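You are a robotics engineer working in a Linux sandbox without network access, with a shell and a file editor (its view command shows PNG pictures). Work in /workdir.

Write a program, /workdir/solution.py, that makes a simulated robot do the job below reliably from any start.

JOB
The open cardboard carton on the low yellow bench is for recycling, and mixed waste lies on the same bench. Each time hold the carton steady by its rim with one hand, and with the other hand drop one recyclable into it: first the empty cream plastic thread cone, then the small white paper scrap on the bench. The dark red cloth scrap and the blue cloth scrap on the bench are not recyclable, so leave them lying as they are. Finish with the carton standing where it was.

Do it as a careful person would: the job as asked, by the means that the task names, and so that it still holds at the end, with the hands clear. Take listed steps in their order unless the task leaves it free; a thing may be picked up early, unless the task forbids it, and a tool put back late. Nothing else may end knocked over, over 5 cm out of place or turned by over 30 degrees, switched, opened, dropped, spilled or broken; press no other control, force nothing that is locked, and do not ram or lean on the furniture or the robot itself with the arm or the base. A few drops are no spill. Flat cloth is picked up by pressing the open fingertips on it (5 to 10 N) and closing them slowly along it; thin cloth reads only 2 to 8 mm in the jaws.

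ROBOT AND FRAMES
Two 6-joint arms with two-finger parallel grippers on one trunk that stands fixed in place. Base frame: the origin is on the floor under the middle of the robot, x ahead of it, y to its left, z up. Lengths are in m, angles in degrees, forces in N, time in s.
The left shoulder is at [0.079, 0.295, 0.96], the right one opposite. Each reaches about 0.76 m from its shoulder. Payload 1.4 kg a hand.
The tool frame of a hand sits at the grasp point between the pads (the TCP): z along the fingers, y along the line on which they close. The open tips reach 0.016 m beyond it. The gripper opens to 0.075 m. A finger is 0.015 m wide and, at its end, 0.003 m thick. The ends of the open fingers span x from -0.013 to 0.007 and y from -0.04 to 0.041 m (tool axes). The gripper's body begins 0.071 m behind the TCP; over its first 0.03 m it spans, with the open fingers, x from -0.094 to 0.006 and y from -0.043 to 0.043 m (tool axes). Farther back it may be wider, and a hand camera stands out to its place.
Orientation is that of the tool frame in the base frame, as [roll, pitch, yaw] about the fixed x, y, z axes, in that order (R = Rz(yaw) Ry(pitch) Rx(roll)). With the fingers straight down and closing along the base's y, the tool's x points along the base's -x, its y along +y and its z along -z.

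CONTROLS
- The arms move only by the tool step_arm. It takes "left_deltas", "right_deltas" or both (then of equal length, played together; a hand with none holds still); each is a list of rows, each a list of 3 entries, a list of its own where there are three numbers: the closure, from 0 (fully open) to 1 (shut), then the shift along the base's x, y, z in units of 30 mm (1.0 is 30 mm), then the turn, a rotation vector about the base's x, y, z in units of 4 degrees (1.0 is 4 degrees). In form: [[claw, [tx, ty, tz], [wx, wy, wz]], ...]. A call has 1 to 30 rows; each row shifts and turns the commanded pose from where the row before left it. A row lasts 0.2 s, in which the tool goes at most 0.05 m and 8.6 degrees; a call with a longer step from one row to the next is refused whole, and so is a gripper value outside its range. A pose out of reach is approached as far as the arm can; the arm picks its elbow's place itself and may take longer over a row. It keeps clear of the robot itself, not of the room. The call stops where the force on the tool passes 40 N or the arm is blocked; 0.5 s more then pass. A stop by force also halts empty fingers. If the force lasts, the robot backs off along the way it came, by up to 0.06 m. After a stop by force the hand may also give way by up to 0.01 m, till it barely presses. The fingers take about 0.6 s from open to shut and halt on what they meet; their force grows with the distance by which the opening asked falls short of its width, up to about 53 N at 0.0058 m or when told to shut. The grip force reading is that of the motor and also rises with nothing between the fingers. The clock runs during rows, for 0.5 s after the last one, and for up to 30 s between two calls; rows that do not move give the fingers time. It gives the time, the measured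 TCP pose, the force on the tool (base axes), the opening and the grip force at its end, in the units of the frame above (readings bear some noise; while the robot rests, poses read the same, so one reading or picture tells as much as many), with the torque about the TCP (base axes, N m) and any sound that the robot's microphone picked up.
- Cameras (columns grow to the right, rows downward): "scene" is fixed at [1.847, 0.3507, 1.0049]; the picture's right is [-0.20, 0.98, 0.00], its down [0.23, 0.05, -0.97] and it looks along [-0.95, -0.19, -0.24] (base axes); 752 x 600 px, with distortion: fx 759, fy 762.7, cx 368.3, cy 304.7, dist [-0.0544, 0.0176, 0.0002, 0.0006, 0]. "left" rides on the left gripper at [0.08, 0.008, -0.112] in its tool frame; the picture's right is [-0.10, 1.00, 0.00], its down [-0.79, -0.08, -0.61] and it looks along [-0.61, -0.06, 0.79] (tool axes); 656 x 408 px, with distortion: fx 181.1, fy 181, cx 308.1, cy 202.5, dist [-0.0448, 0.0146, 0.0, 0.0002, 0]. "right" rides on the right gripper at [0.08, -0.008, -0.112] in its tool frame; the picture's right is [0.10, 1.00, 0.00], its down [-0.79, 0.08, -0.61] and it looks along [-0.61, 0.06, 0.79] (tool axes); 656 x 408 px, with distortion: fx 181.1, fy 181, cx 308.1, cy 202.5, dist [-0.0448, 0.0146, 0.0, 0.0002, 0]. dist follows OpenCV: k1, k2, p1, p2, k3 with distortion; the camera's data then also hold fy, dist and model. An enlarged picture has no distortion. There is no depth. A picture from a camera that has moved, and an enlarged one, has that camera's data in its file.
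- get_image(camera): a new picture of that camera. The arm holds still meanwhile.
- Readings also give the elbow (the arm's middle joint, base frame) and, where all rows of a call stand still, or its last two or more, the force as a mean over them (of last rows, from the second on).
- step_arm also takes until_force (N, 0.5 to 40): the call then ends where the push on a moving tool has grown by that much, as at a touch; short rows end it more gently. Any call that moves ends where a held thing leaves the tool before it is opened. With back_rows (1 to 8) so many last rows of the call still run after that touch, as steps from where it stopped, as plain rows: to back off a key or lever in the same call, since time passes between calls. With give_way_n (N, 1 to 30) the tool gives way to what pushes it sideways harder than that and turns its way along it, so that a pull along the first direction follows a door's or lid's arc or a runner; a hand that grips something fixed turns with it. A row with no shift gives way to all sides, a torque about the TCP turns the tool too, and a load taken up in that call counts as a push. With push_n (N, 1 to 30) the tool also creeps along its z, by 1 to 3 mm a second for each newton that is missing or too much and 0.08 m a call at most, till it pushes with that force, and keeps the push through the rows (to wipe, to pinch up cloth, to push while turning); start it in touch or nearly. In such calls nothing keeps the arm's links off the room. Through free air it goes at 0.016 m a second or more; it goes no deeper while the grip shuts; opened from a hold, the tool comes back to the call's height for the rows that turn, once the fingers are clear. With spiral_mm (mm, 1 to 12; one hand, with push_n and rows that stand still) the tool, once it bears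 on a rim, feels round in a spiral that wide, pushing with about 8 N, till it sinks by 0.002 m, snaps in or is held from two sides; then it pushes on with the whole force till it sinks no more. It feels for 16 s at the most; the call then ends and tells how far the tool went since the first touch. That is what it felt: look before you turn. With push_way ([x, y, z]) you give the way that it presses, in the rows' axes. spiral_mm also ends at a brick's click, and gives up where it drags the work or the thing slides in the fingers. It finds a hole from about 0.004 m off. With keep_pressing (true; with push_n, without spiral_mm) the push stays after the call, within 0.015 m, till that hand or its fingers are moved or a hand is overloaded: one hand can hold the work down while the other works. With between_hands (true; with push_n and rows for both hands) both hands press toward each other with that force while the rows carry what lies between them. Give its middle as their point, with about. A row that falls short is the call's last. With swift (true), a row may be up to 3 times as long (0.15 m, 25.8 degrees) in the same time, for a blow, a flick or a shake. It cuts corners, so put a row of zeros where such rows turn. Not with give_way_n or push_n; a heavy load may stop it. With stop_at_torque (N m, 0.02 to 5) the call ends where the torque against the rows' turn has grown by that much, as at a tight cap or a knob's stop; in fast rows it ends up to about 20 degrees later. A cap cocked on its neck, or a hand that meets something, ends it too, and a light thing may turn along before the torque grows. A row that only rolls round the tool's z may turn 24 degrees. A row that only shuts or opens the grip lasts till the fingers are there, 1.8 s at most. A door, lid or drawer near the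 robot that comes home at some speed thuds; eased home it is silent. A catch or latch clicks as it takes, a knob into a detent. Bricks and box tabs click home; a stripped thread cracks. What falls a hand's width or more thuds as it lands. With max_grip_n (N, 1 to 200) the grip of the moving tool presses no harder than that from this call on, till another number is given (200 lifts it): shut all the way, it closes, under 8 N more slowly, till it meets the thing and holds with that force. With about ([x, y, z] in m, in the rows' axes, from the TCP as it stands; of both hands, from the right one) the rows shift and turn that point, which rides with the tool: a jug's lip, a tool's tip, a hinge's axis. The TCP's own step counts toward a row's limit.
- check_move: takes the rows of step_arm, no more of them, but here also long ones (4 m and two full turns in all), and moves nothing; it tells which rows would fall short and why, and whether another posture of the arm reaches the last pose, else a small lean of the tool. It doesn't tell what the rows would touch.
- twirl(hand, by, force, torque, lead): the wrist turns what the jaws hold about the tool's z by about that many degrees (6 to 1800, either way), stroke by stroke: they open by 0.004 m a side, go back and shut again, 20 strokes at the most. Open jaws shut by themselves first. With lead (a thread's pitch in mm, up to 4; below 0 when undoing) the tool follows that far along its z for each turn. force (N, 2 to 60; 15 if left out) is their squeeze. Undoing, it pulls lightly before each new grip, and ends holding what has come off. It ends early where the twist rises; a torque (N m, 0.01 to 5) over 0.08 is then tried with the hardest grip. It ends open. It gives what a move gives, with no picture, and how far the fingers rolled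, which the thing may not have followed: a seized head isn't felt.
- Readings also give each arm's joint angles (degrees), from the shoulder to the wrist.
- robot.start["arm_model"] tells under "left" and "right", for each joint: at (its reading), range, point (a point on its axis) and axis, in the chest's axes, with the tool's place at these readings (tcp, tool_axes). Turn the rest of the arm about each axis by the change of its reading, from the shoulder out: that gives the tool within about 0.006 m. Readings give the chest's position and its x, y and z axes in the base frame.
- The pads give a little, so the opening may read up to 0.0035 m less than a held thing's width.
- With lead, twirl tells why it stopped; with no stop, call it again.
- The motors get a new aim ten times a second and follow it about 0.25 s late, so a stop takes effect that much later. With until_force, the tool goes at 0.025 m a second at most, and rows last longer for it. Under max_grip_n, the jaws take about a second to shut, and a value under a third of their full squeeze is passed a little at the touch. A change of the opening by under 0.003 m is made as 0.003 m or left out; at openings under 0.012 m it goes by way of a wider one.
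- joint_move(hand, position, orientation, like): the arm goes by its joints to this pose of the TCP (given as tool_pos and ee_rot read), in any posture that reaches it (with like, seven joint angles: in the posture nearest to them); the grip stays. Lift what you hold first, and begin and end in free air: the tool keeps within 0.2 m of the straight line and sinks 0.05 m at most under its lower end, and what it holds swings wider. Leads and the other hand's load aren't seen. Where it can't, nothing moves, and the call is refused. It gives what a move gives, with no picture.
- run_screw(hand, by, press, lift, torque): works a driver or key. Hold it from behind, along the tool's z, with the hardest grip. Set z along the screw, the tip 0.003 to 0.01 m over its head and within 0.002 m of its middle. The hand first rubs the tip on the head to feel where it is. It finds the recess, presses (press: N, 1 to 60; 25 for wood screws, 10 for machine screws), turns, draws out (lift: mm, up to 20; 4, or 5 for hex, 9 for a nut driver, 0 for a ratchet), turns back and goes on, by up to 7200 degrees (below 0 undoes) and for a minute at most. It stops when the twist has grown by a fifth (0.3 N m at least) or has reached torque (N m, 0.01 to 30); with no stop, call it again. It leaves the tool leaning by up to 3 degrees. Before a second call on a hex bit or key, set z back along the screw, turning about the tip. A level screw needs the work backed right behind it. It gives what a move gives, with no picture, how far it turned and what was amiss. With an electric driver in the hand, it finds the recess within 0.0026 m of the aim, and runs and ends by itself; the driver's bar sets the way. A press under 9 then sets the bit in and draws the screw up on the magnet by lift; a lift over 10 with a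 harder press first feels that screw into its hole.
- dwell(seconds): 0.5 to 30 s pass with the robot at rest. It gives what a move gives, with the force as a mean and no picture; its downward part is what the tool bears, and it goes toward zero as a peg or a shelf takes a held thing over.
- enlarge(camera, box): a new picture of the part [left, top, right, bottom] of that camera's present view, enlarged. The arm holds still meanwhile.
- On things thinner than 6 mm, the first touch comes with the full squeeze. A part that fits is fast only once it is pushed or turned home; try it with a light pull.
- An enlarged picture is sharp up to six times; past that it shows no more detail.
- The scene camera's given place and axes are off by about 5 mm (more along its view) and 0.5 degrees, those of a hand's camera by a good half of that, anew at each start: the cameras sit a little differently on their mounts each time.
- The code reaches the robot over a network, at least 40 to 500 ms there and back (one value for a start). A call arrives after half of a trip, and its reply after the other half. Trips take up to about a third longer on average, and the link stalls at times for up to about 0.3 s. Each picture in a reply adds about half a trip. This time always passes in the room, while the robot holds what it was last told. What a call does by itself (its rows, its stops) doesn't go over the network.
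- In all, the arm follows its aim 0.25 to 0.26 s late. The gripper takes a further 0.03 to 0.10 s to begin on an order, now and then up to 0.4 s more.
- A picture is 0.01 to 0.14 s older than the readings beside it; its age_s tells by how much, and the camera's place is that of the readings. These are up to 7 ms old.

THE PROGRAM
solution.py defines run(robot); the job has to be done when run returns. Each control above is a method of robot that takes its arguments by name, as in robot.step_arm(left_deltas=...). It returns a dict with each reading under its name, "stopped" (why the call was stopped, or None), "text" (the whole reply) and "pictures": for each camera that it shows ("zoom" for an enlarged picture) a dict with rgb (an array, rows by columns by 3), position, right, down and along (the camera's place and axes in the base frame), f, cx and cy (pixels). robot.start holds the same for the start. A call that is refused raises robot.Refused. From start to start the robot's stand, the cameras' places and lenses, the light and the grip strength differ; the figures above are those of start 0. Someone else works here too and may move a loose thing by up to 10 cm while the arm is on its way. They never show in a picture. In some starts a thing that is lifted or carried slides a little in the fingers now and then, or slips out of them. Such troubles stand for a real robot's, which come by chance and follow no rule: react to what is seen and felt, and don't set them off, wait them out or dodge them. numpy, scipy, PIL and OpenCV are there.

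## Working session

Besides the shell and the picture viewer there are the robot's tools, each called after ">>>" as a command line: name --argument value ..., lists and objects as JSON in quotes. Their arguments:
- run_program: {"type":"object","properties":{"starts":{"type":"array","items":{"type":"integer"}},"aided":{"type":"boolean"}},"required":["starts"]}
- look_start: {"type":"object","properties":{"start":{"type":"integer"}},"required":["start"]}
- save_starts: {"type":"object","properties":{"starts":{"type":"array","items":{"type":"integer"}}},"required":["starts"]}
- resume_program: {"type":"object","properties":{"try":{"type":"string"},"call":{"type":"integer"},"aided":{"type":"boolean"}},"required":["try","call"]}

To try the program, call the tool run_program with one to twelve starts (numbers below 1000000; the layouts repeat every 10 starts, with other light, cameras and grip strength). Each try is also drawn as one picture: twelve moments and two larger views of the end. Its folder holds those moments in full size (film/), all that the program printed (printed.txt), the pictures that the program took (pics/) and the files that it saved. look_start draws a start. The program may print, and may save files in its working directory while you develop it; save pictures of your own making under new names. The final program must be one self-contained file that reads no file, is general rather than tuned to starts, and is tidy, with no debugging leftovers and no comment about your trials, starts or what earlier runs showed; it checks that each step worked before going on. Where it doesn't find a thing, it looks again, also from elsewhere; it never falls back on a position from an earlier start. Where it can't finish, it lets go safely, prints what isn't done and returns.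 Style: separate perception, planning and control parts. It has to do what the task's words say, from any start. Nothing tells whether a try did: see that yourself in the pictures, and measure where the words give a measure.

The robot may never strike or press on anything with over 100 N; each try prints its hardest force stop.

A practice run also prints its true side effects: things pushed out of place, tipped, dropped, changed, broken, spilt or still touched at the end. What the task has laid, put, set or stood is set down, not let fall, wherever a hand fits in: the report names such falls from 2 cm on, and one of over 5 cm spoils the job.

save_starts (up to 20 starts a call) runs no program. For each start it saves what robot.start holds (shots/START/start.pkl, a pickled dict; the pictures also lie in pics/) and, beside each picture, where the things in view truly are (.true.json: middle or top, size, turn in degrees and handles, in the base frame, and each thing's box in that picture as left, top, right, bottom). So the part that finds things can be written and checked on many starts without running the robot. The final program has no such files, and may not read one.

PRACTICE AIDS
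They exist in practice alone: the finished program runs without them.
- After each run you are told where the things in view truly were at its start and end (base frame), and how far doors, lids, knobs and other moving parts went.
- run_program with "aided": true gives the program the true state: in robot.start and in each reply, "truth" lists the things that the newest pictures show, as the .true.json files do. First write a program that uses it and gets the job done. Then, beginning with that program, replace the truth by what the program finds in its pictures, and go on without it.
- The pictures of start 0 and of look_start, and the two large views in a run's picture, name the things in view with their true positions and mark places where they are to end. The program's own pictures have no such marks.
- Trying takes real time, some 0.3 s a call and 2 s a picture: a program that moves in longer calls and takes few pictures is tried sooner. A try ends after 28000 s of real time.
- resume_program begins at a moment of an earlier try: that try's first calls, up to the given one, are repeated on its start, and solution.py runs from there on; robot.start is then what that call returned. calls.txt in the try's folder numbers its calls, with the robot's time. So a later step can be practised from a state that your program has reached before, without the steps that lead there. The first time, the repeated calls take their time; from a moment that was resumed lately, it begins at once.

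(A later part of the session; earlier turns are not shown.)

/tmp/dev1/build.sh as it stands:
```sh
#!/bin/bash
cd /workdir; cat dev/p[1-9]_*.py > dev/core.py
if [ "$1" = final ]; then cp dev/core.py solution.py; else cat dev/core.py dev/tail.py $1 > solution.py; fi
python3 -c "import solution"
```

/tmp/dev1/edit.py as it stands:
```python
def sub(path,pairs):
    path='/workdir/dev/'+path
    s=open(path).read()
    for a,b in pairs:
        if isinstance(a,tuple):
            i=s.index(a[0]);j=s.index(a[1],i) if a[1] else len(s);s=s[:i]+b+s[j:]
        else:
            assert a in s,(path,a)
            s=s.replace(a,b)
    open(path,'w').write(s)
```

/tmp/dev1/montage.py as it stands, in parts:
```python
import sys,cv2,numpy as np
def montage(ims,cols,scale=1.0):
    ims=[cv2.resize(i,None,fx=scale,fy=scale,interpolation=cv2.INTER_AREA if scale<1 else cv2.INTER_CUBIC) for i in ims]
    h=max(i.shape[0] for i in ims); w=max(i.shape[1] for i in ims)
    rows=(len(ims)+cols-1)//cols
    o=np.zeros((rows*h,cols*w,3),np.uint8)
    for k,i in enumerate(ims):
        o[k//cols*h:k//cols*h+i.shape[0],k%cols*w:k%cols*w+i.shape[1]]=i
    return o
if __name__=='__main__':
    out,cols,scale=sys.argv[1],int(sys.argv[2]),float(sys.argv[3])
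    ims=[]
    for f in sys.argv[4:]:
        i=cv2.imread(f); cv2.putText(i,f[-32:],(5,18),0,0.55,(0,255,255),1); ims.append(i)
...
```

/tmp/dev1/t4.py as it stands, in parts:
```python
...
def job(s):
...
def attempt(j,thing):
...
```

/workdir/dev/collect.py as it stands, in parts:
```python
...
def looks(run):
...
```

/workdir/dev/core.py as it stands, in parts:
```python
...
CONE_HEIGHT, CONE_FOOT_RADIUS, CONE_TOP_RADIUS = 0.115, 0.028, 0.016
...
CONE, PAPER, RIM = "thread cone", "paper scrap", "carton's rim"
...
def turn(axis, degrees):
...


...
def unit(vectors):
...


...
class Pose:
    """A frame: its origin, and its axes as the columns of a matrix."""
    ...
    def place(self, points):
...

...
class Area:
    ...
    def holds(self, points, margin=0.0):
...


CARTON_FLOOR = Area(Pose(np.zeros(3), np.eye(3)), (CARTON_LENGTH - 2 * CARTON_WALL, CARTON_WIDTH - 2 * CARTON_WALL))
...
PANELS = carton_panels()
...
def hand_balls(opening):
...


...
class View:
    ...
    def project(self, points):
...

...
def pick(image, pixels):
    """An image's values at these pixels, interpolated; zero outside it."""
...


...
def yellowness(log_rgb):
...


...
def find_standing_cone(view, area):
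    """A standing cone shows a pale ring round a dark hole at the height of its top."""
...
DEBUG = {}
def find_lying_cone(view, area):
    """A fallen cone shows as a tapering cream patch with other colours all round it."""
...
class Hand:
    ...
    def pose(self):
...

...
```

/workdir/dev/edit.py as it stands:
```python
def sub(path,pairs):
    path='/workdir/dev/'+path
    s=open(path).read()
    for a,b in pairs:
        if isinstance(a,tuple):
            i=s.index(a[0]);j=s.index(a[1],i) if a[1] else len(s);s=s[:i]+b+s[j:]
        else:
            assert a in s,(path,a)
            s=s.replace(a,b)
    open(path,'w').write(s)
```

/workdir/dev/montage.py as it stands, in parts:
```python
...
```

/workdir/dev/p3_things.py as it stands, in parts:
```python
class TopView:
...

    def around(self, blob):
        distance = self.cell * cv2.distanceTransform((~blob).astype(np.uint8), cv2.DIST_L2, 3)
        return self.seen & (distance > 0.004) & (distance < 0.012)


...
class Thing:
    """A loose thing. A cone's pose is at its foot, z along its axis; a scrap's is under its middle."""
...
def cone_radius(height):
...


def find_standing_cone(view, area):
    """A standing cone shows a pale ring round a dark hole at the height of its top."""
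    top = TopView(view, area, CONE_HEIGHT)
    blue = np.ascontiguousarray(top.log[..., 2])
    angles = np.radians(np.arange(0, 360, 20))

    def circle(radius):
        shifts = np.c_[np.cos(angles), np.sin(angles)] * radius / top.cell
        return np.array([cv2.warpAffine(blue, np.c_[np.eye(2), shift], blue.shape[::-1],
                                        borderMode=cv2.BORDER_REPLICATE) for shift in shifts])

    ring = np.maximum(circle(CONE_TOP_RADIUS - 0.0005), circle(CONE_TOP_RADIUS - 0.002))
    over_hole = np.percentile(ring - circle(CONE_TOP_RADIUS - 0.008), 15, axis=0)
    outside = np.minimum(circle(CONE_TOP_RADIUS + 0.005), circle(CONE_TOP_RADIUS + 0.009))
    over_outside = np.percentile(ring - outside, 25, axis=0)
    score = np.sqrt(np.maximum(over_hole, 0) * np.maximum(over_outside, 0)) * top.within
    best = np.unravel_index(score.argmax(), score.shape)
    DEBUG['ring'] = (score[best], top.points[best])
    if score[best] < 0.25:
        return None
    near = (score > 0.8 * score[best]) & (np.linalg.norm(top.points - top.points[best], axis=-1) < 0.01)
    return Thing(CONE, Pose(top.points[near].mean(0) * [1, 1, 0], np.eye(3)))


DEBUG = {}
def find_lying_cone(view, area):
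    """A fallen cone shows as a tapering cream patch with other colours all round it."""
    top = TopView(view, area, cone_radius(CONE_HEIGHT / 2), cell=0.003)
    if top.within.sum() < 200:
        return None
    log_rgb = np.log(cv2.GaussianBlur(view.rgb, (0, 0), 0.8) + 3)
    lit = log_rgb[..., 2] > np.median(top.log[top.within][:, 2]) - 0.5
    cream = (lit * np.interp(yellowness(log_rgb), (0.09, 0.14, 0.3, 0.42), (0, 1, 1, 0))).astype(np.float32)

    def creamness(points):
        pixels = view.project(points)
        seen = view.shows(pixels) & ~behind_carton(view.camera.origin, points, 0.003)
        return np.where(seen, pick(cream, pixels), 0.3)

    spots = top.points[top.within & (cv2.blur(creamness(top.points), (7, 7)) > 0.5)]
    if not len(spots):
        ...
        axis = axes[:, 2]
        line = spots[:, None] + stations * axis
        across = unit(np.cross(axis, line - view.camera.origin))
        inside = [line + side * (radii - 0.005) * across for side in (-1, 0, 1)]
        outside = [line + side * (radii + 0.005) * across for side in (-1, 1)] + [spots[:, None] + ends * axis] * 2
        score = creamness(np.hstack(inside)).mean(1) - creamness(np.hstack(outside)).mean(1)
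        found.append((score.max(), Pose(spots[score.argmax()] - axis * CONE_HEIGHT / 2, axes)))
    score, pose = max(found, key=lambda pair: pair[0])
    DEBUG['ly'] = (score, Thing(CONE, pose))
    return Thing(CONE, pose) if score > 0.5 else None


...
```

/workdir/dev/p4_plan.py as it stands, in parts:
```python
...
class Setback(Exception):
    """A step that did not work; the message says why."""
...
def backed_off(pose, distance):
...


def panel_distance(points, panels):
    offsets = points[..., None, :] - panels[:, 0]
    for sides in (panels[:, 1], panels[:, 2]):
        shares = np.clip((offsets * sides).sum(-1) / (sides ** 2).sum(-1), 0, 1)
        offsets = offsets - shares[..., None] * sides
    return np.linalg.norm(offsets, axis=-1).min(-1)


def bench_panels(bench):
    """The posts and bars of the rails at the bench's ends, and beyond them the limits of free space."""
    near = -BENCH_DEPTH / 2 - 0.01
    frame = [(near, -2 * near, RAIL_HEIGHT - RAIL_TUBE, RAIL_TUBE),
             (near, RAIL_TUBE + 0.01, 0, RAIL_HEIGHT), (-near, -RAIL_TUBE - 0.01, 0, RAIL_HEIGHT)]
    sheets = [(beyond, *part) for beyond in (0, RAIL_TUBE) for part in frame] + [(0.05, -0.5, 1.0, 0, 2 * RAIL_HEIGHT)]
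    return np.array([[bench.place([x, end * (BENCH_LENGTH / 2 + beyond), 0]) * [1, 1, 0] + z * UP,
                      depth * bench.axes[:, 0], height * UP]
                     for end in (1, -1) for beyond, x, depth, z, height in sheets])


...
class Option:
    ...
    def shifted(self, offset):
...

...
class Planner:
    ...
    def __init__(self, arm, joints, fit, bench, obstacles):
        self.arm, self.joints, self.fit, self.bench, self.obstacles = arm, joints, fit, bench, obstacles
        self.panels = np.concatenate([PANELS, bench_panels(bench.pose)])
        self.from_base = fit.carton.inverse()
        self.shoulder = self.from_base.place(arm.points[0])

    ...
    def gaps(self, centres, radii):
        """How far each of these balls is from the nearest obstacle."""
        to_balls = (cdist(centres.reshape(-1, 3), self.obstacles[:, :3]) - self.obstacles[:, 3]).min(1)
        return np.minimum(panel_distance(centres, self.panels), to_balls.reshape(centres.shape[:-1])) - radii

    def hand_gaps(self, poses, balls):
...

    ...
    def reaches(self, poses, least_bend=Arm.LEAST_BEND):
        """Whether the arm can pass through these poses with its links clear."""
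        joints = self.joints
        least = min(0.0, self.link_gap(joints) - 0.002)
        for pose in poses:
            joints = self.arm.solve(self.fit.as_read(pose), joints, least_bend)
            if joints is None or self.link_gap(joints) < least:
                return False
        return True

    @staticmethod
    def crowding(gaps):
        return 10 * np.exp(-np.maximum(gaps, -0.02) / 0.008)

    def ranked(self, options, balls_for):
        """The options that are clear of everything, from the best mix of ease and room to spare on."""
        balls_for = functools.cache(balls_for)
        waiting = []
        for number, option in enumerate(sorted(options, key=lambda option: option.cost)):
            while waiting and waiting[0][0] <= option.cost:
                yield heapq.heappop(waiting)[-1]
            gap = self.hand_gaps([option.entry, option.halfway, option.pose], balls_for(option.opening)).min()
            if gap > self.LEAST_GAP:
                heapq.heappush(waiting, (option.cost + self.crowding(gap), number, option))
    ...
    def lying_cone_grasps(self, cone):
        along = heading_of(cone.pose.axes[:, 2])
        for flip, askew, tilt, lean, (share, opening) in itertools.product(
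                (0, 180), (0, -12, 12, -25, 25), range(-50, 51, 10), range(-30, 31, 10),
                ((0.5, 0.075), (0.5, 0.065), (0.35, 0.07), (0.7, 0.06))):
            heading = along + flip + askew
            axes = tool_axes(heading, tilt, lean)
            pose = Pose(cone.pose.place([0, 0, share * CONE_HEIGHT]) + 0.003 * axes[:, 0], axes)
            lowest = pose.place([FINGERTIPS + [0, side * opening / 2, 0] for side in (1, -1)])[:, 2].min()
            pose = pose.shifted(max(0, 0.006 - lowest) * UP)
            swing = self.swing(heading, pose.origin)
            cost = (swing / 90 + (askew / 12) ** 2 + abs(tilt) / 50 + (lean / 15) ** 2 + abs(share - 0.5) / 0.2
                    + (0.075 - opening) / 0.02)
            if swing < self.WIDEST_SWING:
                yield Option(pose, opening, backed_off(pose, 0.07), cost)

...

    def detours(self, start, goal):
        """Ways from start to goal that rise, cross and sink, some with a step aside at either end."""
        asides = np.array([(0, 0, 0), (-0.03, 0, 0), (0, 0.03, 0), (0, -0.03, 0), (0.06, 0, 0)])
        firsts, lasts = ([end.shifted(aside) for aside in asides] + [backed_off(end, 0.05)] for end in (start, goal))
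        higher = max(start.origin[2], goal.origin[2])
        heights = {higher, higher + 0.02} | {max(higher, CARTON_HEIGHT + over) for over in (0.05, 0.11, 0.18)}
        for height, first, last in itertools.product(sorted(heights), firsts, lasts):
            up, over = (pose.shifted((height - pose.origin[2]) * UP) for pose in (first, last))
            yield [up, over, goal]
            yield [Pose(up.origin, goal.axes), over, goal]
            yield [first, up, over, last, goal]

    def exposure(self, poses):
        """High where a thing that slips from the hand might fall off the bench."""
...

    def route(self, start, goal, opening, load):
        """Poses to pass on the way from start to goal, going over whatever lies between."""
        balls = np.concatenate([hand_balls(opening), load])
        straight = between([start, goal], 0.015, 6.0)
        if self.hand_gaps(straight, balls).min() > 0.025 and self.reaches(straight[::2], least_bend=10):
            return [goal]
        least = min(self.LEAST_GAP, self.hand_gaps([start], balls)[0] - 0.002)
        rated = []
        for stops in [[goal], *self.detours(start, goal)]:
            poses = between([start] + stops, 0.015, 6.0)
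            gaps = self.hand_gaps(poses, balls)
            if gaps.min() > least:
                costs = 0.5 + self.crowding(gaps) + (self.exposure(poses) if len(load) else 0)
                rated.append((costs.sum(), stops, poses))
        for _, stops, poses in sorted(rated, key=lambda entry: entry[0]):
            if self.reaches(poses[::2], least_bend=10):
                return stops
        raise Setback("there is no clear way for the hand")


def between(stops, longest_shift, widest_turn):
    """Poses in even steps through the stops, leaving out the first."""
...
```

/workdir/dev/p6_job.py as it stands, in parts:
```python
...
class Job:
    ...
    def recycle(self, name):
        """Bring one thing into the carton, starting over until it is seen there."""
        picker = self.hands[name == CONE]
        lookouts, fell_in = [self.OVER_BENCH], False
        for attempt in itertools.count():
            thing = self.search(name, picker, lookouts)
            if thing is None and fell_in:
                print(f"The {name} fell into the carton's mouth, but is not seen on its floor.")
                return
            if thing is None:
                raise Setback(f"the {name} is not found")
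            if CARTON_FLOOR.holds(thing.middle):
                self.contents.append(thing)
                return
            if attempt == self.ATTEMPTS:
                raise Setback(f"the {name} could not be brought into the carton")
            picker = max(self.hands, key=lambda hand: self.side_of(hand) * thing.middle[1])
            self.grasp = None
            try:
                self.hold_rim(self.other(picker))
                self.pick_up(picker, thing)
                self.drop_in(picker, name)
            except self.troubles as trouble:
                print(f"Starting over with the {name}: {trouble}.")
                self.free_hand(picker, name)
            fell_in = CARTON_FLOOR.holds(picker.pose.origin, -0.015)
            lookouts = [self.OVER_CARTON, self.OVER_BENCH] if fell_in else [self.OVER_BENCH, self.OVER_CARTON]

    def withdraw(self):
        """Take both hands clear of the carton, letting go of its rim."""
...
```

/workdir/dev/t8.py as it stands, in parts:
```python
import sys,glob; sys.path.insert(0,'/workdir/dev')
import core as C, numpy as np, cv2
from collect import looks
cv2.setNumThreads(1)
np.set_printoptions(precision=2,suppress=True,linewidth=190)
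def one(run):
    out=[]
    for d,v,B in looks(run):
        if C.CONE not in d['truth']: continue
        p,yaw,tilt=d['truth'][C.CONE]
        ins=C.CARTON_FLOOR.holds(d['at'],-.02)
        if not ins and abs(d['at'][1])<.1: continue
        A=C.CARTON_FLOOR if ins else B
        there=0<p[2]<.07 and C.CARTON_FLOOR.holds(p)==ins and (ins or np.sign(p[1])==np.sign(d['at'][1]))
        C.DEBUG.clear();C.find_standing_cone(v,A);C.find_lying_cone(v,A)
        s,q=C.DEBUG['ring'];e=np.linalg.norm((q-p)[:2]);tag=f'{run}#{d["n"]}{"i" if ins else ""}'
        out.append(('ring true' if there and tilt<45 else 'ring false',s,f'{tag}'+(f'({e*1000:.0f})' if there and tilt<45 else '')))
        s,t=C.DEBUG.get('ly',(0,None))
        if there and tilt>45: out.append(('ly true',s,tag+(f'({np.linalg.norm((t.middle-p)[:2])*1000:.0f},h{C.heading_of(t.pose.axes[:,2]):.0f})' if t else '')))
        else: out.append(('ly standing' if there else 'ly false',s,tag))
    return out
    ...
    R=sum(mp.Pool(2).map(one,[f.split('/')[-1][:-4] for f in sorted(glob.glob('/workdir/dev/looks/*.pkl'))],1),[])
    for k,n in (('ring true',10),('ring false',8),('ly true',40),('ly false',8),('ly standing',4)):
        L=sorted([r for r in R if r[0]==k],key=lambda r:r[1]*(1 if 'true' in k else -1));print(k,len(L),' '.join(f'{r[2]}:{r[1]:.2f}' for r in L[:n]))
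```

View /workdir/view/a.png

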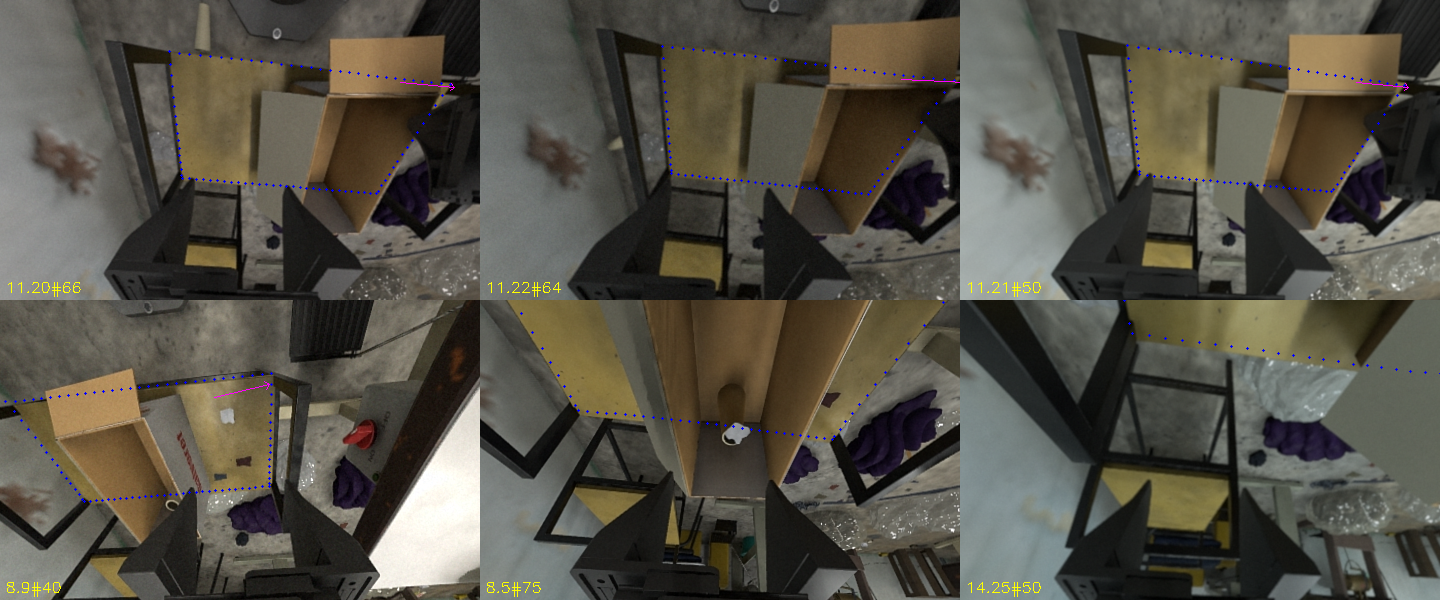

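```bash
cd /workdir; cat > /tmp/e.py <<'EOF'
import sys; sys.path.insert(0,'/workdir/dev')
from edit import sub
sub('p3_things.py',[
("    score = np.sqrt(np.maximum(over_hole, 0) * np.maximum(over_outside, 0)) * top.within\n",
'''    in_full_view = top.within & (top.distance_to(~top.seen) > CONE_TOP_RADIUS)
    score = np.sqrt(np.maximum(over_hole, 0) * np.maximum(over_outside, 0)) * in_full_view
'''),
('''    def around(self, blob):
        distance = self.cell * cv2.distanceTransform((~blob).astype(np.uint8), cv2.DIST_L2, 3)
''','''    def distance_to(self, mask):
        return self.cell * cv2.distanceTransform((~mask).astype(np.uint8), cv2.DIST_L2, 3)

    def around(self, blob):
        distance = self.distance_to(blob)
'''),
("(0.09, 0.14, 0.3, 0.42)","(0.09, 0.13, 0.25, 0.33)"),
])
EOF
python3 /tmp/e.py && dev/build.sh && python3 dev/t8.py
```

```text
ring true 93 8.5#75i(124):0.03 8.5#78i(51):0.03 14.25#50(172):0.10 14.25#48(1):0.37 14.25#32(0):0.38 14.28#35(4):0.46 14.25#56(4):0.47 14.25#35(3):0.48 14.28#32(1):0.51 8.9#4(2):0.53
ring false 247 11.20#66:0.47 11.20#56:0.43 11.20#76:0.41 11.20#71:0.39 11.20#61:0.38 11.21#50:0.37 14.27#44:0.31 8.6#51:0.30
ly true 27 11.23#142i:0.00 14.27#36:0.00 14.27#41:0.00 14.27#46:0.00 14.27#62:0.00 14.27#67:0.00 14.26#70i(16,h-6):0.72 14.27#34(3,h132):0.77 7.0#37i(6,h168):0.77 14.27#60(3,h138):0.78 14.27#39(3,h132):0.79 14.27#65(4,h138):0.79 14.27#70(1,h138):0.79 14.27#44(1,h132):0.80 14.27#49(3,h138):0.81 8.6#74i(9,h-168):0.85 11.23#145i(14,h180):0.86 14.27#51(2,h138):0.86 8.6#35i(6,h-168):0.87 14.26#158i(6,h162):0.89 11.23#134i(2,h180):0.94 11.23#156i(5,h180):0.95 11.23#153i(8,h180):0.95 11.23#71i(5,h180):0.96 7.0#75i(4,h168):0.97 11.23#131i(5,h180):0.99 14.27#55(7,h138):1.00
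ly false 220 11.24#125:0.58 8.1#41:0.54 11.22#120:0.54 11.20#81:0.52 11.21#73:0.51 11.24#186:0.50 7.3#53:0.50 11.22#198:0.50
ly standing 93 14.25#56:0.99 11.23#21:0.98 14.25#35:0.95 14.26#51:0.95
```

```bash
cd /workdir; python3 dev/show.py 11.24:125 11.20:81 8.6:51; cat > /tmp/s.py <<'EOF'
import sys,glob; sys.path.insert(0,'/workdir/dev')
import core as C, numpy as np, cv2
from collect import looks
np.set_printoptions(precision=3,suppress=True,linewidth=190)
for run,ns in (('11.20',(66,71,81)),('14.27',(44,)),('8.6',(51,)),('11.24',(125,186))):
    for d,v,B in looks(run):
        if d['n'] in ns:
            C.DEBUG.clear();C.find_standing_cone(v,B);C.find_lying_cone(v,B);t=C.DEBUG['ly'][1]
            P=t.pose.place([[0,0,z] for z in np.linspace(.01,.1,5)]);L=np.log(C.pick(v.rgb,v.project(P))+3)
            print(run,d['n'],C.DEBUG['ring'],'cam',v.camera.origin,'ly',t.middle,C.yellowness(L))
EOF
python3 /tmp/s.py
```

```text
11.20 66 (np.float32(0.47203812), array([-0.119,  0.167,  0.115])) cam [-0.15  -0.171  0.445] ly [-0.172 -0.242  0.022] [0.43  0.471 0.38  0.158 0.164]
11.20 71 (np.float32(0.3877795), array([-0.119,  0.167,  0.115])) cam [-0.149 -0.173  0.443] ly [ 0.116 -0.239  0.022] [0.25  0.138 0.11  0.087 0.092]
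11.20 81 (np.float32(0.07323944), array([-0.116,  0.261,  0.115])) cam [-0.16   0.182  0.459] ly [-0.089  0.139  0.022] [0.265 0.22  0.211 0.219 0.272]
14.27 44 (np.float32(0.30982578), array([-0.117,  0.168,  0.115])) cam [-0.147 -0.173  0.443] ly [-0.122 -0.115  0.022] [0.162 0.162 0.164 0.158 0.168]
8.6 51 (np.float32(0.29575238), array([-0.12 ,  0.208,  0.115])) cam [-0.177  0.161  0.167] ly [0.153 0.167 0.022] [0.121 0.122 0.113 0.114 0.127]
11.24 125 (np.float32(0.28278205), array([-0.125,  0.207,  0.115])) cam [-0.181  0.163  0.165] ly [0.157 0.162 0.022] [0.108 0.129 0.123 0.124 0.105]
11.24 186 (np.float32(0.034715272), array([0.049, 0.206, 0.115])) cam [-0.161  0.239  0.05 ] ly [0.135 0.236 0.022] [0.131 0.107 0.15  0.15  0.191]
```

View /workdir/view/a.png

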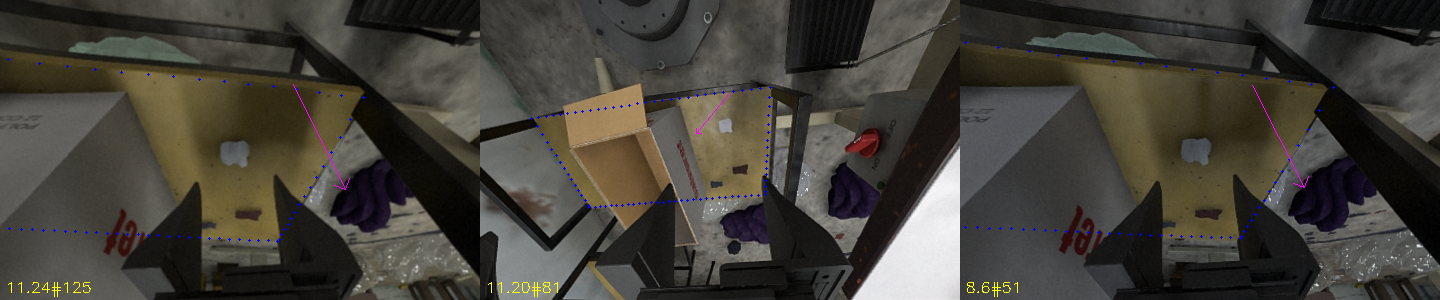

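```bash
cd /workdir; cat > /tmp/e.py <<'EOF'
import sys; sys.path.insert(0,'/workdir/dev')
from edit import sub
sub('p3_things.py',[
(("    blue = np.ascontiguousarray(top.log[..., 2])","    best = np.unravel_index(score.argmax(), score.shape)"),'''    angles = np.radians(np.arange(0, 360, 20))

    def circle(image, beyond_top):
        shifts = np.c_[np.cos(angles), np.sin(angles)] * (CONE_TOP_RADIUS + beyond_top) / top.cell
        return np.array([cv2.warpAffine(image, np.c_[np.eye(2), shift], image.shape[::-1],
                                        borderMode=cv2.BORDER_REPLICATE) for shift in shifts])

    blue = np.ascontiguousarray(top.log[..., 2])
    ring = np.maximum(circle(blue, -0.0005), circle(blue, -0.002))
    over_hole = np.percentile(ring - circle(blue, -0.008), 15, axis=0)
    over_outside = np.percentile(ring - np.minimum(circle(blue, 0.005), circle(blue, 0.009)), 25, axis=0)
    tint = np.percentile(circle(yellowness(top.log), -0.001), 25, axis=0)
    in_full_view = top.within & (top.distance_to(~top.seen) > CONE_TOP_RADIUS)
    score = np.sqrt(np.maximum(over_hole, 0) * np.maximum(over_outside, 0)) * in_full_view
'''),
("DEBUG['ring'] = (score[best], top.points[best])","DEBUG['ring'] = (score[best], top.points[best]); DEBUG['tint'] = tint[best]"),
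("if score > 0.5 else None","if score > 0.62 else None"),
])
sub('t8.py',[("        s,t=C.DEBUG.get","        if s>.22: out.append(('tint true' if there and tilt<45 else 'tint false',C.DEBUG['tint'],tag+f'/{s:.2f}'))\n        s,t=C.DEBUG.get"),
("(('ring true',10),('ring false',8),('ly true',40),('ly false',8),('ly standing',4))","(('tint true',6),('tint false',20))")])
EOF
python3 /tmp/e.py && dev/build.sh && python3 dev/t8.py
```

```text
tint true 90 11.20#35/1.56:0.11 11.20#19/1.18:0.12 11.20#32/0.70:0.12 11.22#20/1.10:0.12 8.9#18/1.16:0.12 8.5#18/1.04:0.13
tint false 18 11.20#71/0.39:0.08 11.20#76/0.41:0.08 14.27#44/0.31:0.07 11.21#50/0.37:0.07 14.27#34/0.24:0.07 11.20#56/0.43:0.07 11.22#54/0.27:0.07 11.20#61/0.38:0.06 11.20#66/0.47:0.06 8.11#56/0.22:0.01 11.24#129/0.25:0.00 11.20#98/0.23:0.00 11.20#102/0.23:-0.00 14.26#113/0.23:-0.38 11.24#125/0.28:-0.51 14.28#156/0.28:-0.51 14.28#179/0.24:-0.51 8.6#51/0.30:-0.55
```

```bash
cd /workdir; cat > /tmp/e.py <<'EOF'
import sys; sys.path.insert(0,'/workdir/dev')
from edit import sub
sub('p3_things.py',[
('"""A standing cone shows a pale ring round','"""A standing cone shows a cream ring round'),
("    tint = np.percentile(circle(yellowness(top.log), -0.001), 25, axis=0)\n","    tinted = np.interp(np.percentile(circle(yellowness(top.log), -0.001), 25, axis=0), (0.04, 0.1), (0, 1))\n"),
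("np.maximum(over_outside, 0)) * in_full_view","np.maximum(over_outside, 0)) * tinted * in_full_view"),
("    DEBUG['ring'] = (score[best], top.points[best]); DEBUG['tint'] = tint[best]\n    if score[best] < 0.25:","    if score[best] < 0.28:"),
("DEBUG = {}\n",""),("    DEBUG['ly'] = (score, Thing(CONE, pose))\n",""),
])
sub('p4_plan.py',[
('''                (0, 180), (0, -12, 12, -25, 25), range(-50, 51, 10), range(-30, 31, 10),
                ((0.5, 0.075), (0.5, 0.065), (0.35, 0.07), (0.7, 0.06))):''','''                (0, 180), range(-36, 37, 12), range(-50, 71, 10), range(-30, 31, 10),
                ((0.5, 0.075), (0.5, 0.065), (0.3, 0.075), (0.7, 0.06), (0.8, 0.07))):'''),
('''            cost = (swing / 90 + (askew / 12) ** 2 + abs(tilt) / 50 + (lean / 15) ** 2 + abs(share - 0.5) / 0.2
                    + (0.075 - opening) / 0.02)
            if swing < self.WIDEST_SWING:''','''            play = opening - 2 * cone_radius(share * CONE_HEIGHT) - 0.0005 * abs(askew)
            if swing < self.WIDEST_SWING and play > 0.01:
                cost = (swing / 90 + (askew / 15) ** 2 + abs(tilt) / 50 + (lean / 15) ** 2 + abs(share - 0.5) / 0.2
                        + 0.025 / play)'''),
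])
EOF
python3 /tmp/e.py && dev/build.sh && cat dev/t4.py
```

```text
"""Planner coverage over places where a thing may have been moved or fallen."""
import sys; sys.path.insert(0,'/workdir/dev')
import core as C, numpy as np, time, cv2
from lib import load
np.set_printoptions(precision=3,suppress=True,linewidth=190)
class Fake:
    def __init__(s,d): s.start=d
    def get_image(s,camera): return s.start
def put(h,pose,opening):
    q=h.joints
    for p in C.between([h.pose,pose],.03,10):
        q2=h.arm.solve(h.fit.as_read(p),q,0); q=q if q2 is None else q2
    r=h.fit.as_read(pose); full=np.zeros(7); full[h.arm.real]=np.degrees(q)
    h.readings.update({f'{h.side}_tool_pos':r.origin,f'{h.side}_ee_rot':C.Rotation.from_matrix(r.axes).as_euler('xyz',degrees=True),f'{h.side}_joint angles':full,f'{h.side}_grip_width':opening})
def job(s):
    j=C.Job(Fake(load(s)));j.survey();return j
def attempt(j,thing):
    L,R=j.hands
    for h in j.hands: put(h,C.Pose(np.array(j.PARKED)*[1,j.side_of(h),1],C.tool_axes(-6,0)),.075)
    p=L if thing.middle[1]>0 else R;o=j.other(p)
    put(o,j.planner(o).rim_hold().pose,.01)
    try: g=j.planner(p).grasp(thing)
    except C.Setback: return 'G'
    try: j.planner(p,[thing]).route(p.pose,g.entry,C.hand_balls(g.opening))
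    except C.Setback: return 'w'
    load_=C.place_balls(g.pose.inverse(),thing.balls); w=.04 if thing.name==C.CONE else .031
    put(p,g.pose.shifted(.025*C.UP) if thing.upright else g.entry,w)
    try: r=j.planner(p).release(w,load_,[])
    except C.Setback: return 'R'
    try: j.planner(p).route(p.pose,r.entry,np.concatenate([C.hand_balls(w),load_]))
    except C.Setback: return 'W'
    return '.'
def grid(a):
    s,kind=a;j=job(s);top=j.bench_top(j.hands[0]);rows=[]
    ys=np.arange(-.28,-.10,.02) if kind!='paper' else np.arange(.09,.27,.02)
    for x in np.arange(-.16,.05,.03):
        row=''
        for y in ys:
            o=np.array([x,y,0])
            if not top.holds(o,-.02): row+=' ';continue
            if kind=='paper': t=C.Thing(C.PAPER,C.Pose(o,C.turn('z',-6)))
            elif kind=='cone': t=C.Thing(C.CONE,C.Pose(o,np.eye(3)))
            else:
                ax=C.turn('z',float(kind))@C.turn('y',96);t=C.Thing(C.CONE,C.Pose(o+[0,0,.022]-ax[:,2]*.0575,ax))
            row+=attempt(j,t)
        rows.append(row)
    return rows
if __name__=='__main__':
    import multiprocessing as mp
    jobs=[(s,k) for k in sys.argv[1:] for s in (0,4)]
    res=mp.Pool(2).map(grid,jobs)
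    print(' | '.join(f'{k}{s}'.ljust(len(r[0])) for (s,k),r in zip(jobs,res)))
    for rr in zip(*res): print(' | '.join(rr))
```

```bash
cd /workdir; cat > /tmp/e.py <<'EOF'
import sys; sys.path.insert(0,'/workdir/dev')
from edit import sub
sub('t4.py',[("class Fake:","cv2.setNumThreads(1)\nclass Fake:\n    Refused=KeyError"),("C.hand_balls(g.opening))","g.opening,j.NO_LOAD)"),("np.concatenate([C.hand_balls(w),load_]))","w,load_)"),
("np.arange(-.28,-.10,.02)","np.arange(-.27,-.10,.03)"),("np.arange(-.16,.05,.03)","np.arange(-.13,.08,.05)")])
sub('p6_job.py',[
('''            fell_in = CARTON_FLOOR.holds(picker.pose.origin, -0.015)
            lookouts = [self.OVER_CARTON, self.OVER_BENCH] if fell_in else [self.OVER_BENCH, self.OVER_CARTON]''',
'''            fell_in = CARTON_FLOOR.holds(picker.pose.origin, -0.015)
            first = attempt % len(self.OVER_BENCH)
            over_bench = self.OVER_BENCH[first:] + self.OVER_BENCH[:first]
            lookouts = [self.OVER_CARTON, over_bench] if fell_in else [over_bench, self.OVER_CARTON]'''),
])
EOF
python3 /tmp/e.py && dev/build.sh && time OMP_NUM_THREADS=1 OPENBLAS_NUM_THREADS=1 timeout 560 python3 dev/t4.py cone 0 60 120 270
```

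```text
real	9m20.019s
user	0m0.322s
sys	0m0.030s
```

```bash
cd /workdir; pkill -f t4.py; cat > /tmp/p.py <<'EOF'
import sys; sys.path.insert(0,'/workdir/dev')
from t4 import *
import cProfile,pstats
j=job(4)
def f():
    for o,h in (((-.05,-.22,0),0),((.05,-.2,0),60),((-.122,-.113,0),138),((-.08,-.21,0),270)):
        ax=C.turn('z',h)@C.turn('y',96);t=time.time();print(attempt(j,C.Thing(C.CONE,C.Pose(np.array(o)+[0,0,.022]-ax[:,2]*.0575,ax))),round(time.time()-t,1))
cProfile.run('f()','/tmp/prof');pstats.Stats('/tmp/prof').strip_dirs().sort_stats('cumtime').print_stats(16)
EOF
OMP_NUM_THREADS=1 python3 /tmp/p.py | grep -v '^$' | cut -c1-110
```

```text
. 6.8
G 1.5
G 1.6
W 7.8
Sun Jan  3 07:17:49 2027    /tmp/prof
         5683811 function calls (5683803 primitive calls) in 17.686 seconds
   Ordered by: cumulative time
   List reduced from 200 to 16 due to restriction <16>
   ncalls  tottime  percall  cumtime  percall filename:lineno(function)
        1    0.000    0.000   17.718   17.718 {built-in method builtins.exec}
        1    0.000    0.000   17.718   17.718 <string>:1(<module>)
        1    0.000    0.000   17.718   17.718 p.py:5(f)
        4    0.023    0.006   17.712    4.428 t4.py:19(attempt)
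    23920    0.235    0.000   11.969    0.001 core.py:728(hand_gaps)
    24139    0.273    0.000   10.982    0.000 core.py:723(gaps)
    24139    4.385    0.000    9.555    0.000 core.py:674(panel_distance)
       10    0.001    0.000    9.395    0.940 core.py:763(choose)
      169    0.068    0.000    8.500    0.050 core.py:751(ranked)
        4    0.040    0.010    6.937    1.734 core.py:882(route)
        4    0.000    0.000    5.516    1.379 core.py:793(grasp)
        2    0.120    0.060    5.117    2.558 core.py:846(release)
   333584    5.087    0.000    5.087    0.000 {method 'reduce' of 'numpy.ufunc' objects}
    97295    0.043    0.000    2.947    0.000 {method 'sum' of 'numpy.ndarray' objects}
    97295    0.025    0.000    2.904    0.000 _methods.py:49(_sum)
    38722    0.300    0.000    1.735    0.000 _linalg.py:2623(norm)
```

```bash
cd /workdir; cat > /tmp/e.py <<'EOF'
import sys; sys.path.insert(0,'/workdir/dev')
from edit import sub
sub('p4_plan.py',[
(("def panel_distance(points, panels):","def bench_panels("),'''class Sheets:
    """Flat rectangles, each given by a corner and its two sides."""

    def __init__(self, panels):
        corners, first, second = np.swapaxes(panels, 0, 1)
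        self.axes = unit(np.array([first, second, np.cross(first, second)]))
        self.middles = (self.axes * (corners + (first + second) / 2)).sum(-1, keepdims=True)
        self.half_sizes = np.linalg.norm([first, second, 0 * first], axis=-1, keepdims=True) / 2

    def distance(self, points):
        beyond = np.maximum(np.abs(self.axes @ points.T - self.middles) - self.half_sizes, 0)
        return np.sqrt((beyond ** 2).sum(0).min(0))


'''),
("self.panels = np.concatenate([PANELS, bench_panels(bench.pose)])","self.sheets = Sheets(np.concatenate([PANELS, bench_panels(bench.pose)]))"),
('''        to_balls = (cdist(centres.reshape(-1, 3), self.obstacles[:, :3]) - self.obstacles[:, 3]).min(1)
        return np.minimum(panel_distance(centres, self.panels), to_balls.reshape(centres.shape[:-1])) - radii''',
'''        points = centres.reshape(-1, 3)
        to_balls = (cdist(self.obstacles[:, :3], points) - self.obstacles[:, 3:]).min(0)
        return np.minimum(self.sheets.distance(points), to_balls).reshape(centres.shape[:-1]) - radii'''),
])
EOF
python3 /tmp/e.py && dev/build.sh && OMP_NUM_THREADS=1 python3 /tmp/p.py | grep -v '^$' | cut -c1-110 | head -4;  time OMP_NUM_THREADS=1 OPENBLAS_NUM_THREADS=1 timeout 560 python3 dev/t4.py 0 60 270
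```

```text
. 3.0
G 0.9
G 0.8
W 3.1
00     | 04     | 600    | 604    | 2700   | 2704  
...... | ...... | ...... | ...... | ...... | ......
....GG | ....GG | .GGGWW | ...WWW | G...WW | ..WWWW
....GG | ....GG | GGGGGG | GGGGGG | ..WwWW | GG.WWG
....GG | GG.GGG | .G..GG | GGGGGG | GGGWWG | GGGGGG
....GG | GGGGGG | ...GGG | GGGGGG | GGGGGG | GGGGGG
real	2m46.094s
user	5m24.972s
sys	0m0.542s
```

```bash
cd /workdir; cat > /tmp/e.py <<'EOF'
import sys; sys.path.insert(0,'/workdir/dev')
from edit import sub
sub('p4_plan.py',[
(("    def detours(self, start, goal):","        higher = max("),'''    @staticmethod
    def detours(start, goal, stride):
        """Ways from start to goal that rise, cross and sink, some with a step aside at either end."""
        asides = stride * np.array([(0, 0, 0), (-1, 0, 0), (0, 1, 0), (0, -1, 0), (2, 0, 0)])
        firsts, lasts = ([end.shifted(aside) for aside in asides] + [backed_off(end, 0.05)] for end in (start, goal))
'''),
(("        rated = []\n        for stops in [[goal]",'        raise Setback("there is no clear way'),'''        for stride in (0.03, 0.06, 0.09):
            rated = []
            for stops in [[goal], *self.detours(start, goal, stride)]:
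                poses = between([start] + stops, 0.015, 6.0)
                gaps = self.hand_gaps(poses, balls)
                if gaps.min() > least:
                    costs = 0.5 + self.crowding(gaps) + (self.exposure(poses) if len(load) else 0)
                    rated.append((costs.sum(), stops, poses))
            for _, stops, poses in sorted(rated, key=lambda entry: entry[0]):
                if self.reaches(poses[::2], least_bend=10):
                    return stops
'''),
])
EOF
python3 /tmp/e.py && dev/build.sh && OMP_NUM_THREADS=1 python3 /tmp/p.py | grep -v '^$' | cut -c1-110 | head -4; sed -i 's/np.arange(-.27,-.10,.03)/np.arange(-.285,-.10,.02)/; s/np.arange(-.13,.08,.05)/np.arange(-.135,.02,.03)/' dev/t4.py; time OMP_NUM_THREADS=1 OPENBLAS_NUM_THREADS=1 timeout 560 python3 dev/t4.py cone paper
```

```text
. 3.1
G 0.9
G 0.8
. 4.1
cone0      | cone4      | paper0    | paper4   
G........  | .........G |           |          
.........G | .........G | G...      | ......   
G......GGG | .......GGG | G.......  | GG...... 
G......GGG | .......GGG | G.......  | GG.....W 
G......GGG | .......GGG | GG......  | GG.....W 
G......GGG | .......GGG | GG......  | GG...... 
real	2m36.809s
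user	4m53.677s
sys	0m0.584s
```

>>> run_program --starts '[110,111,112,113,114,115,116,117,118,119,120,121]'

```text
start 110: the program ran to its end; ended at 137 s after 80 calls; force stops 0; side effects: none; picture: runs/015_start110/film.png
truly, at the start (base frame, m): open thread carton middle [0.422, 0.028, 0.501], turned -84.0 degrees; empty thread cone middle [0.38, -0.13, 0.457], turned -90.0 degrees; paper scrap middle [0.37, 0.22, 0.404], turned -90.0 degrees; cloth scrap middle [0.49, 0.25, 0.403], turned -90.0 degrees; cloth scrap middle [0.529, 0.18, 0.403], turned -90.0 degrees; coverstitch machine power switch middle [0.35, 0.39, 0.639], turned to 0.0 degrees (shut 0.0, open 90.0); coverstitch machine stitch dial middle [0.32, 0.5, 0.88], turned to 70.0 degrees (shut 0.0, open 140.0); coverstitch machine looper cover middle [0.19, 0.478, 0.772], turned to 0.0 degrees (shut 0.0, open 85.0); coverstitch machine third tension knob middle [0.26, 0.509, 0.999], turned to 90.0 degrees (shut 0.0, open 180.0); coverstitch machine second tension knob middle [0.21, 0.509, 1.002], turned to 90.0 degrees (shut 0.0, open 180.0); coverstitch machine hand wheel middle [0.397, 0.57, 0.93], turned to -0.0 degrees (shut 0.0, open 360.0); coverstitch machine first tension knob middle [0.16, 0.509, 1.005], turned to 90.0 degrees (shut 0.0, open 180.0)
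truly, at the end (base frame, m): open thread carton middle [0.422, 0.029, 0.501], turned -84.0 degrees; empty thread cone middle [0.506, 0.074, 0.461], turned -87.0 degrees; paper scrap middle [0.471, 0.099, 0.408], turned -117.0 degrees; cloth scrap middle [0.49, 0.25, 0.403], turned -90.0 degrees; cloth scrap middle [0.529, 0.18, 0.403], turned -90.0 degrees; coverstitch machine power switch middle [0.35, 0.39, 0.639], turned to 0.0 degrees (shut 0.0, open 90.0); coverstitch machine looper cover middle [0.19, 0.478, 0.772], turned to 0.0 degrees (shut 0.0, open 85.0); coverstitch machine stitch dial middle [0.32, 0.5, 0.88], turned to 70.0 degrees (shut 0.0, open 140.0); coverstitch machine third tension knob middle [0.26, 0.509, 0.999], turned to 90.0 degrees (shut 0.0, open 180.0); coverstitch machine hand wheel middle [0.397, 0.57, 0.93], turned to -0.0 degrees (shut 0.0, open 360.0); coverstitch machine second tension knob middle [0.21, 0.509, 1.002], turned to 90.0 degrees (shut 0.0, open 180.0); bundle bench middle [0.445, 0.035, 0.29], turned -90.0 degrees; coverstitch machine first tension knob middle [0.16, 0.509, 1.005], turned to 90.0 degrees (shut 0.0, open 180.0)
truly, parts that move: coverstitch machine power switch turns from 0 (shut) to 90 (open) degrees: 0 at the start, 0 to 0 on the way, 0 at the end; coverstitch machine stitch dial turns from 0 (shut) to 140 (open) degrees: 70 at the start, 70 to 70 on the way, 70 at the end; coverstitch machine looper cover turns from 0 (shut) to 85 (open) degrees: 0 at the start, 0 to 0 on the way, 0 at the end; coverstitch machine third tension knob turns from 0 (shut) to 180 (open) degrees: 90 at the start, 90 to 90 on the way, 90 at the end; coverstitch machine second tension knob turns from 0 (shut) to 180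 (open) degrees: 90 at the start, 90 to 90 on the way, 90 at the end; coverstitch machine hand wheel turns from 0 (shut) to 360 (open) degrees: -0 at the start, -0 to -0 on the way, -0 at the end; coverstitch machine first tension knob turns from 0 (shut) to 180 (open) degrees: 90 at the start, 90 to 90 on the way, 90 at the end

start 111: the program ran to its end; ended at 145 s after 85 calls; force stops 0; side effects: none; picture: runs/015_start111/film.png
truly, at the start (base frame, m): open thread carton middle [0.522, 0.028, 0.501], turned -84.0 degrees; empty thread cone middle [0.48, -0.13, 0.457], turned -90.0 degrees; paper scrap middle [0.47, 0.22, 0.404], turned -90.0 degrees; cloth scrap middle [0.59, 0.25, 0.403], turned -90.0 degrees; cloth scrap middle [0.629, 0.18, 0.403], turned -90.0 degrees; coverstitch machine power switch middle [0.45, 0.39, 0.639], turned to 0.0 degrees (shut 0.0, open 90.0); coverstitch machine stitch dial middle [0.42, 0.5, 0.88], turned to 70.0 degrees (shut 0.0, open 140.0); coverstitch machine looper cover middle [0.29, 0.478, 0.772], turned to 0.0 degrees (shut 0.0, open 85.0); coverstitch machine third tension knob middle [0.36, 0.509, 0.999], turned to 90.0 degrees (shut 0.0, open 180.0); coverstitch machine second tension knob middle [0.31, 0.509, 1.002], turned to 90.0 degrees (shut 0.0, open 180.0); coverstitch machine hand wheel middle [0.497, 0.57, 0.93], turned to -0.0 degrees (shut 0.0, open 360.0); coverstitch machine first tension knob middle [0.26, 0.509, 1.005], turned to 90.0 degrees (shut 0.0, open 180.0); coverstitch machine needle bar middle [0.17, 0.55, 0.886], slid to 0.0 (shut 0.0, open 0.024); coverstitch machine presser foot middle [0.17, 0.565, 0.863], slid to 0.012 (shut 0.0, open 0.012)
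truly, at the end (base frame, m): open thread carton middle [0.522, 0.028, 0.501], turned -84.0 degrees; empty thread cone middle [0.634, 0.071, 0.461], turned -62.0 degrees; paper scrap middle [0.56, 0.077, 0.408], turned -104.0 degrees; cloth scrap middle [0.59, 0.25, 0.403], turned -90.0 degrees; cloth scrap middle [0.629, 0.18, 0.403], turned -90.0 degrees; coverstitch machine power switch middle [0.45, 0.39, 0.639], turned to 0.0 degrees (shut 0.0, open 90.0); coverstitch machine looper cover middle [0.29, 0.478, 0.772], turned to 0.0 degrees (shut 0.0, open 85.0); coverstitch machine stitch dial middle [0.42, 0.5, 0.88], turned to 70.0 degrees (shut 0.0, open 140.0); coverstitch machine third tension knob middle [0.36, 0.509, 0.999], turned to 90.0 degrees (shut 0.0, open 180.0); coverstitch machine hand wheel middle [0.497, 0.57, 0.93], turned to -0.0 degrees (shut 0.0, open 360.0); coverstitch machine second tension knob middle [0.31, 0.509, 1.002], turned to 90.0 degrees (shut 0.0, open 180.0); bundle bench middle [0.545, 0.035, 0.29], turned -90.0 degrees; coverstitch machine first tension knob middle [0.26, 0.509, 1.005], turned to 90.0 degrees (shut 0.0, open 180.0)
truly, parts that move: coverstitch machine power switch turns from 0 (shut) to 90 (open) degrees: 0 at the start, 0 to 0 on the way, 0 at the end; coverstitch machine stitch dial turns from 0 (shut) to 140 (open) degrees: 70 at the start, 70 to 70 on the way, 70 at the end; coverstitch machine looper cover turns from 0 (shut) to 85 (open) degrees: 0 at the start, 0 to 0 on the way, 0 at the end; coverstitch machine third tension knob turns from 0 (shut) to 180 (open) degrees: 90 at the start, 90 to 90 on the way, 90 at the end; coverstitch machine second tension knob turns from 0 (shut) to 180 (open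) degrees: 90 at the start, 90 to 90 on the way, 90 at the end; coverstitch machine hand wheel turns from 0 (shut) to 360 (open) degrees: -0 at the start, -0 to -0 on the way, -0 at the end; coverstitch machine first tension knob turns from 0 (shut) to 180 (open) degrees: 90 at the start, 90 to 90 on the way, 90 at the end; coverstitch machine needle bar slides from 0 (shut) to 24 (open) mm: 0 at the start, 0 to 0 on the way, 0 at the end

start 112: the program ran to its end; ended at 188 s after 101 calls; force stops 1, the hardest at 40 N; side effects: none; picture: runs/015_start112/film.png
truly, at the start (base frame, m): open thread carton middle [0.472, 0.028, 0.501], turned -84.0 degrees; empty thread cone middle [0.43, -0.13, 0.457], turned -90.0 degrees; paper scrap middle [0.42, 0.22, 0.404], turned -90.0 degrees; cloth scrap middle [0.54, 0.25, 0.403], turned -90.0 degrees; cloth scrap middle [0.579, 0.18, 0.403], turned -90.0 degrees; coverstitch machine stitch dial middle [0.37, 0.5, 0.88], turned to 70.0 degrees (shut 0.0, open 140.0); coverstitch machine third tension knob middle [0.31, 0.509, 0.999], turned to 90.0 degrees (shut 0.0, open 180.0); coverstitch machine second tension knob middle [0.26, 0.509, 1.002], turned to 90.0 degrees (shut 0.0, open 180.0); coverstitch machine looper cover middle [0.24, 0.478, 0.772], turned to 0.0 degrees (shut 0.0, open 85.0); coverstitch machine power switch middle [0.4, 0.39, 0.639], turned to 0.0 degrees (shut 0.0, open 90.0); coverstitch machine first tension knob middle [0.21, 0.509, 1.005], turned to 90.0 degrees (shut 0.0, open 180.0); coverstitch machine hand wheel middle [0.447, 0.57, 0.93], turned to -0.0 degrees (shut 0.0, open 360.0); coverstitch machine needle bar middle [0.12, 0.55, 0.886], slid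 to 0.0 (shut 0.0, open 0.024); coverstitch machine presser foot middle [0.12, 0.565, 0.863], slid to 0.012 (shut 0.0, open 0.012)
truly, at the end (base frame, m): open thread carton middle [0.472, 0.03, 0.501], turned -84.0 degrees; empty thread cone middle [0.561, 0.066, 0.461], turned -94.0 degrees; paper scrap middle [0.593, 0.098, 0.408], turned -132.0 degrees; cloth scrap middle [0.54, 0.25, 0.403], turned -90.0 degrees; cloth scrap middle [0.579, 0.18, 0.403], turned -90.0 degrees; coverstitch machine power switch middle [0.4, 0.39, 0.639], turned to 0.0 degrees (shut 0.0, open 90.0); coverstitch machine looper cover middle [0.24, 0.478, 0.772], turned to 0.0 degrees (shut 0.0, open 85.0); coverstitch machine stitch dial middle [0.37, 0.5, 0.88], turned to 70.0 degrees (shut 0.0, open 140.0); coverstitch machine third tension knob middle [0.31, 0.509, 0.999], turned to 90.0 degrees (shut 0.0, open 180.0); coverstitch machine second tension knob middle [0.26, 0.509, 1.002], turned to 90.0 degrees (shut 0.0, open 180.0); bundle bench middle [0.495, 0.035, 0.29], turned -90.0 degrees; coverstitch machine first tension knob middle [0.21, 0.509, 1.005], turned to 90.0 degrees (shut 0.0, open 180.0)
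truly, parts that move: coverstitch machine stitch dial turns from 0 (shut) to 140 (open) degrees: 70 at the start, 70 to 70 on the way, 70 at the end; coverstitch machine third tension knob turns from 0 (shut) to 180 (open) degrees: 90 at the start, 90 to 90 on the way, 90 at the end; coverstitch machine second tension knob turns from 0 (shut) to 180 (open) degrees: 90 at the start, 90 to 90 on the way, 90 at the end; coverstitch machine looper cover turns from 0 (shut) to 85 (open) degrees: 0 at the start, 0 to 0 on the way, 0 at the end; coverstitch machine power switch turns from 0 (shut) to 90 (open) degrees: 0 at the start, 0 to 0 on the way, 0 at the end; coverstitch machine first tension knob turns from 0 (shut) to 180 (open) degrees: 90 at the start, 90 to 90 on the way, 90 at the end; coverstitch machine hand wheel turns from 0 (shut) to 360 (open) degrees: -0 at the start, -0 to -0 on the way, -0 at the end; coverstitch machine needle bar slides from 0 (shut) to 24 (open) mm: 0 at the start, 0 to 0 on the way, 0 at the end
Starting over with the thread cone: the carton's rim is not in the left hand.

start 113: the program ran to its end; ended at 145 s after 79 calls; force stops 0; side effects: none; picture: runs/015_start113/film.png
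truly, at the start (base frame, m): open thread carton middle [0.422, 0.028, 0.501], turned -84.0 degrees; empty thread cone middle [0.38, -0.13, 0.457], turned -90.0 degrees; paper scrap middle [0.37, 0.22, 0.404], turned -90.0 degrees; cloth scrap middle [0.49, 0.25, 0.403], turned -90.0 degrees; cloth scrap middle [0.529, 0.18, 0.403], turned -90.0 degrees; coverstitch machine power switch middle [0.35, 0.39, 0.639], turned to 0.0 degrees (shut 0.0, open 90.0); coverstitch machine looper cover middle [0.19, 0.478, 0.772], turned to 0.0 degrees (shut 0.0, open 85.0)
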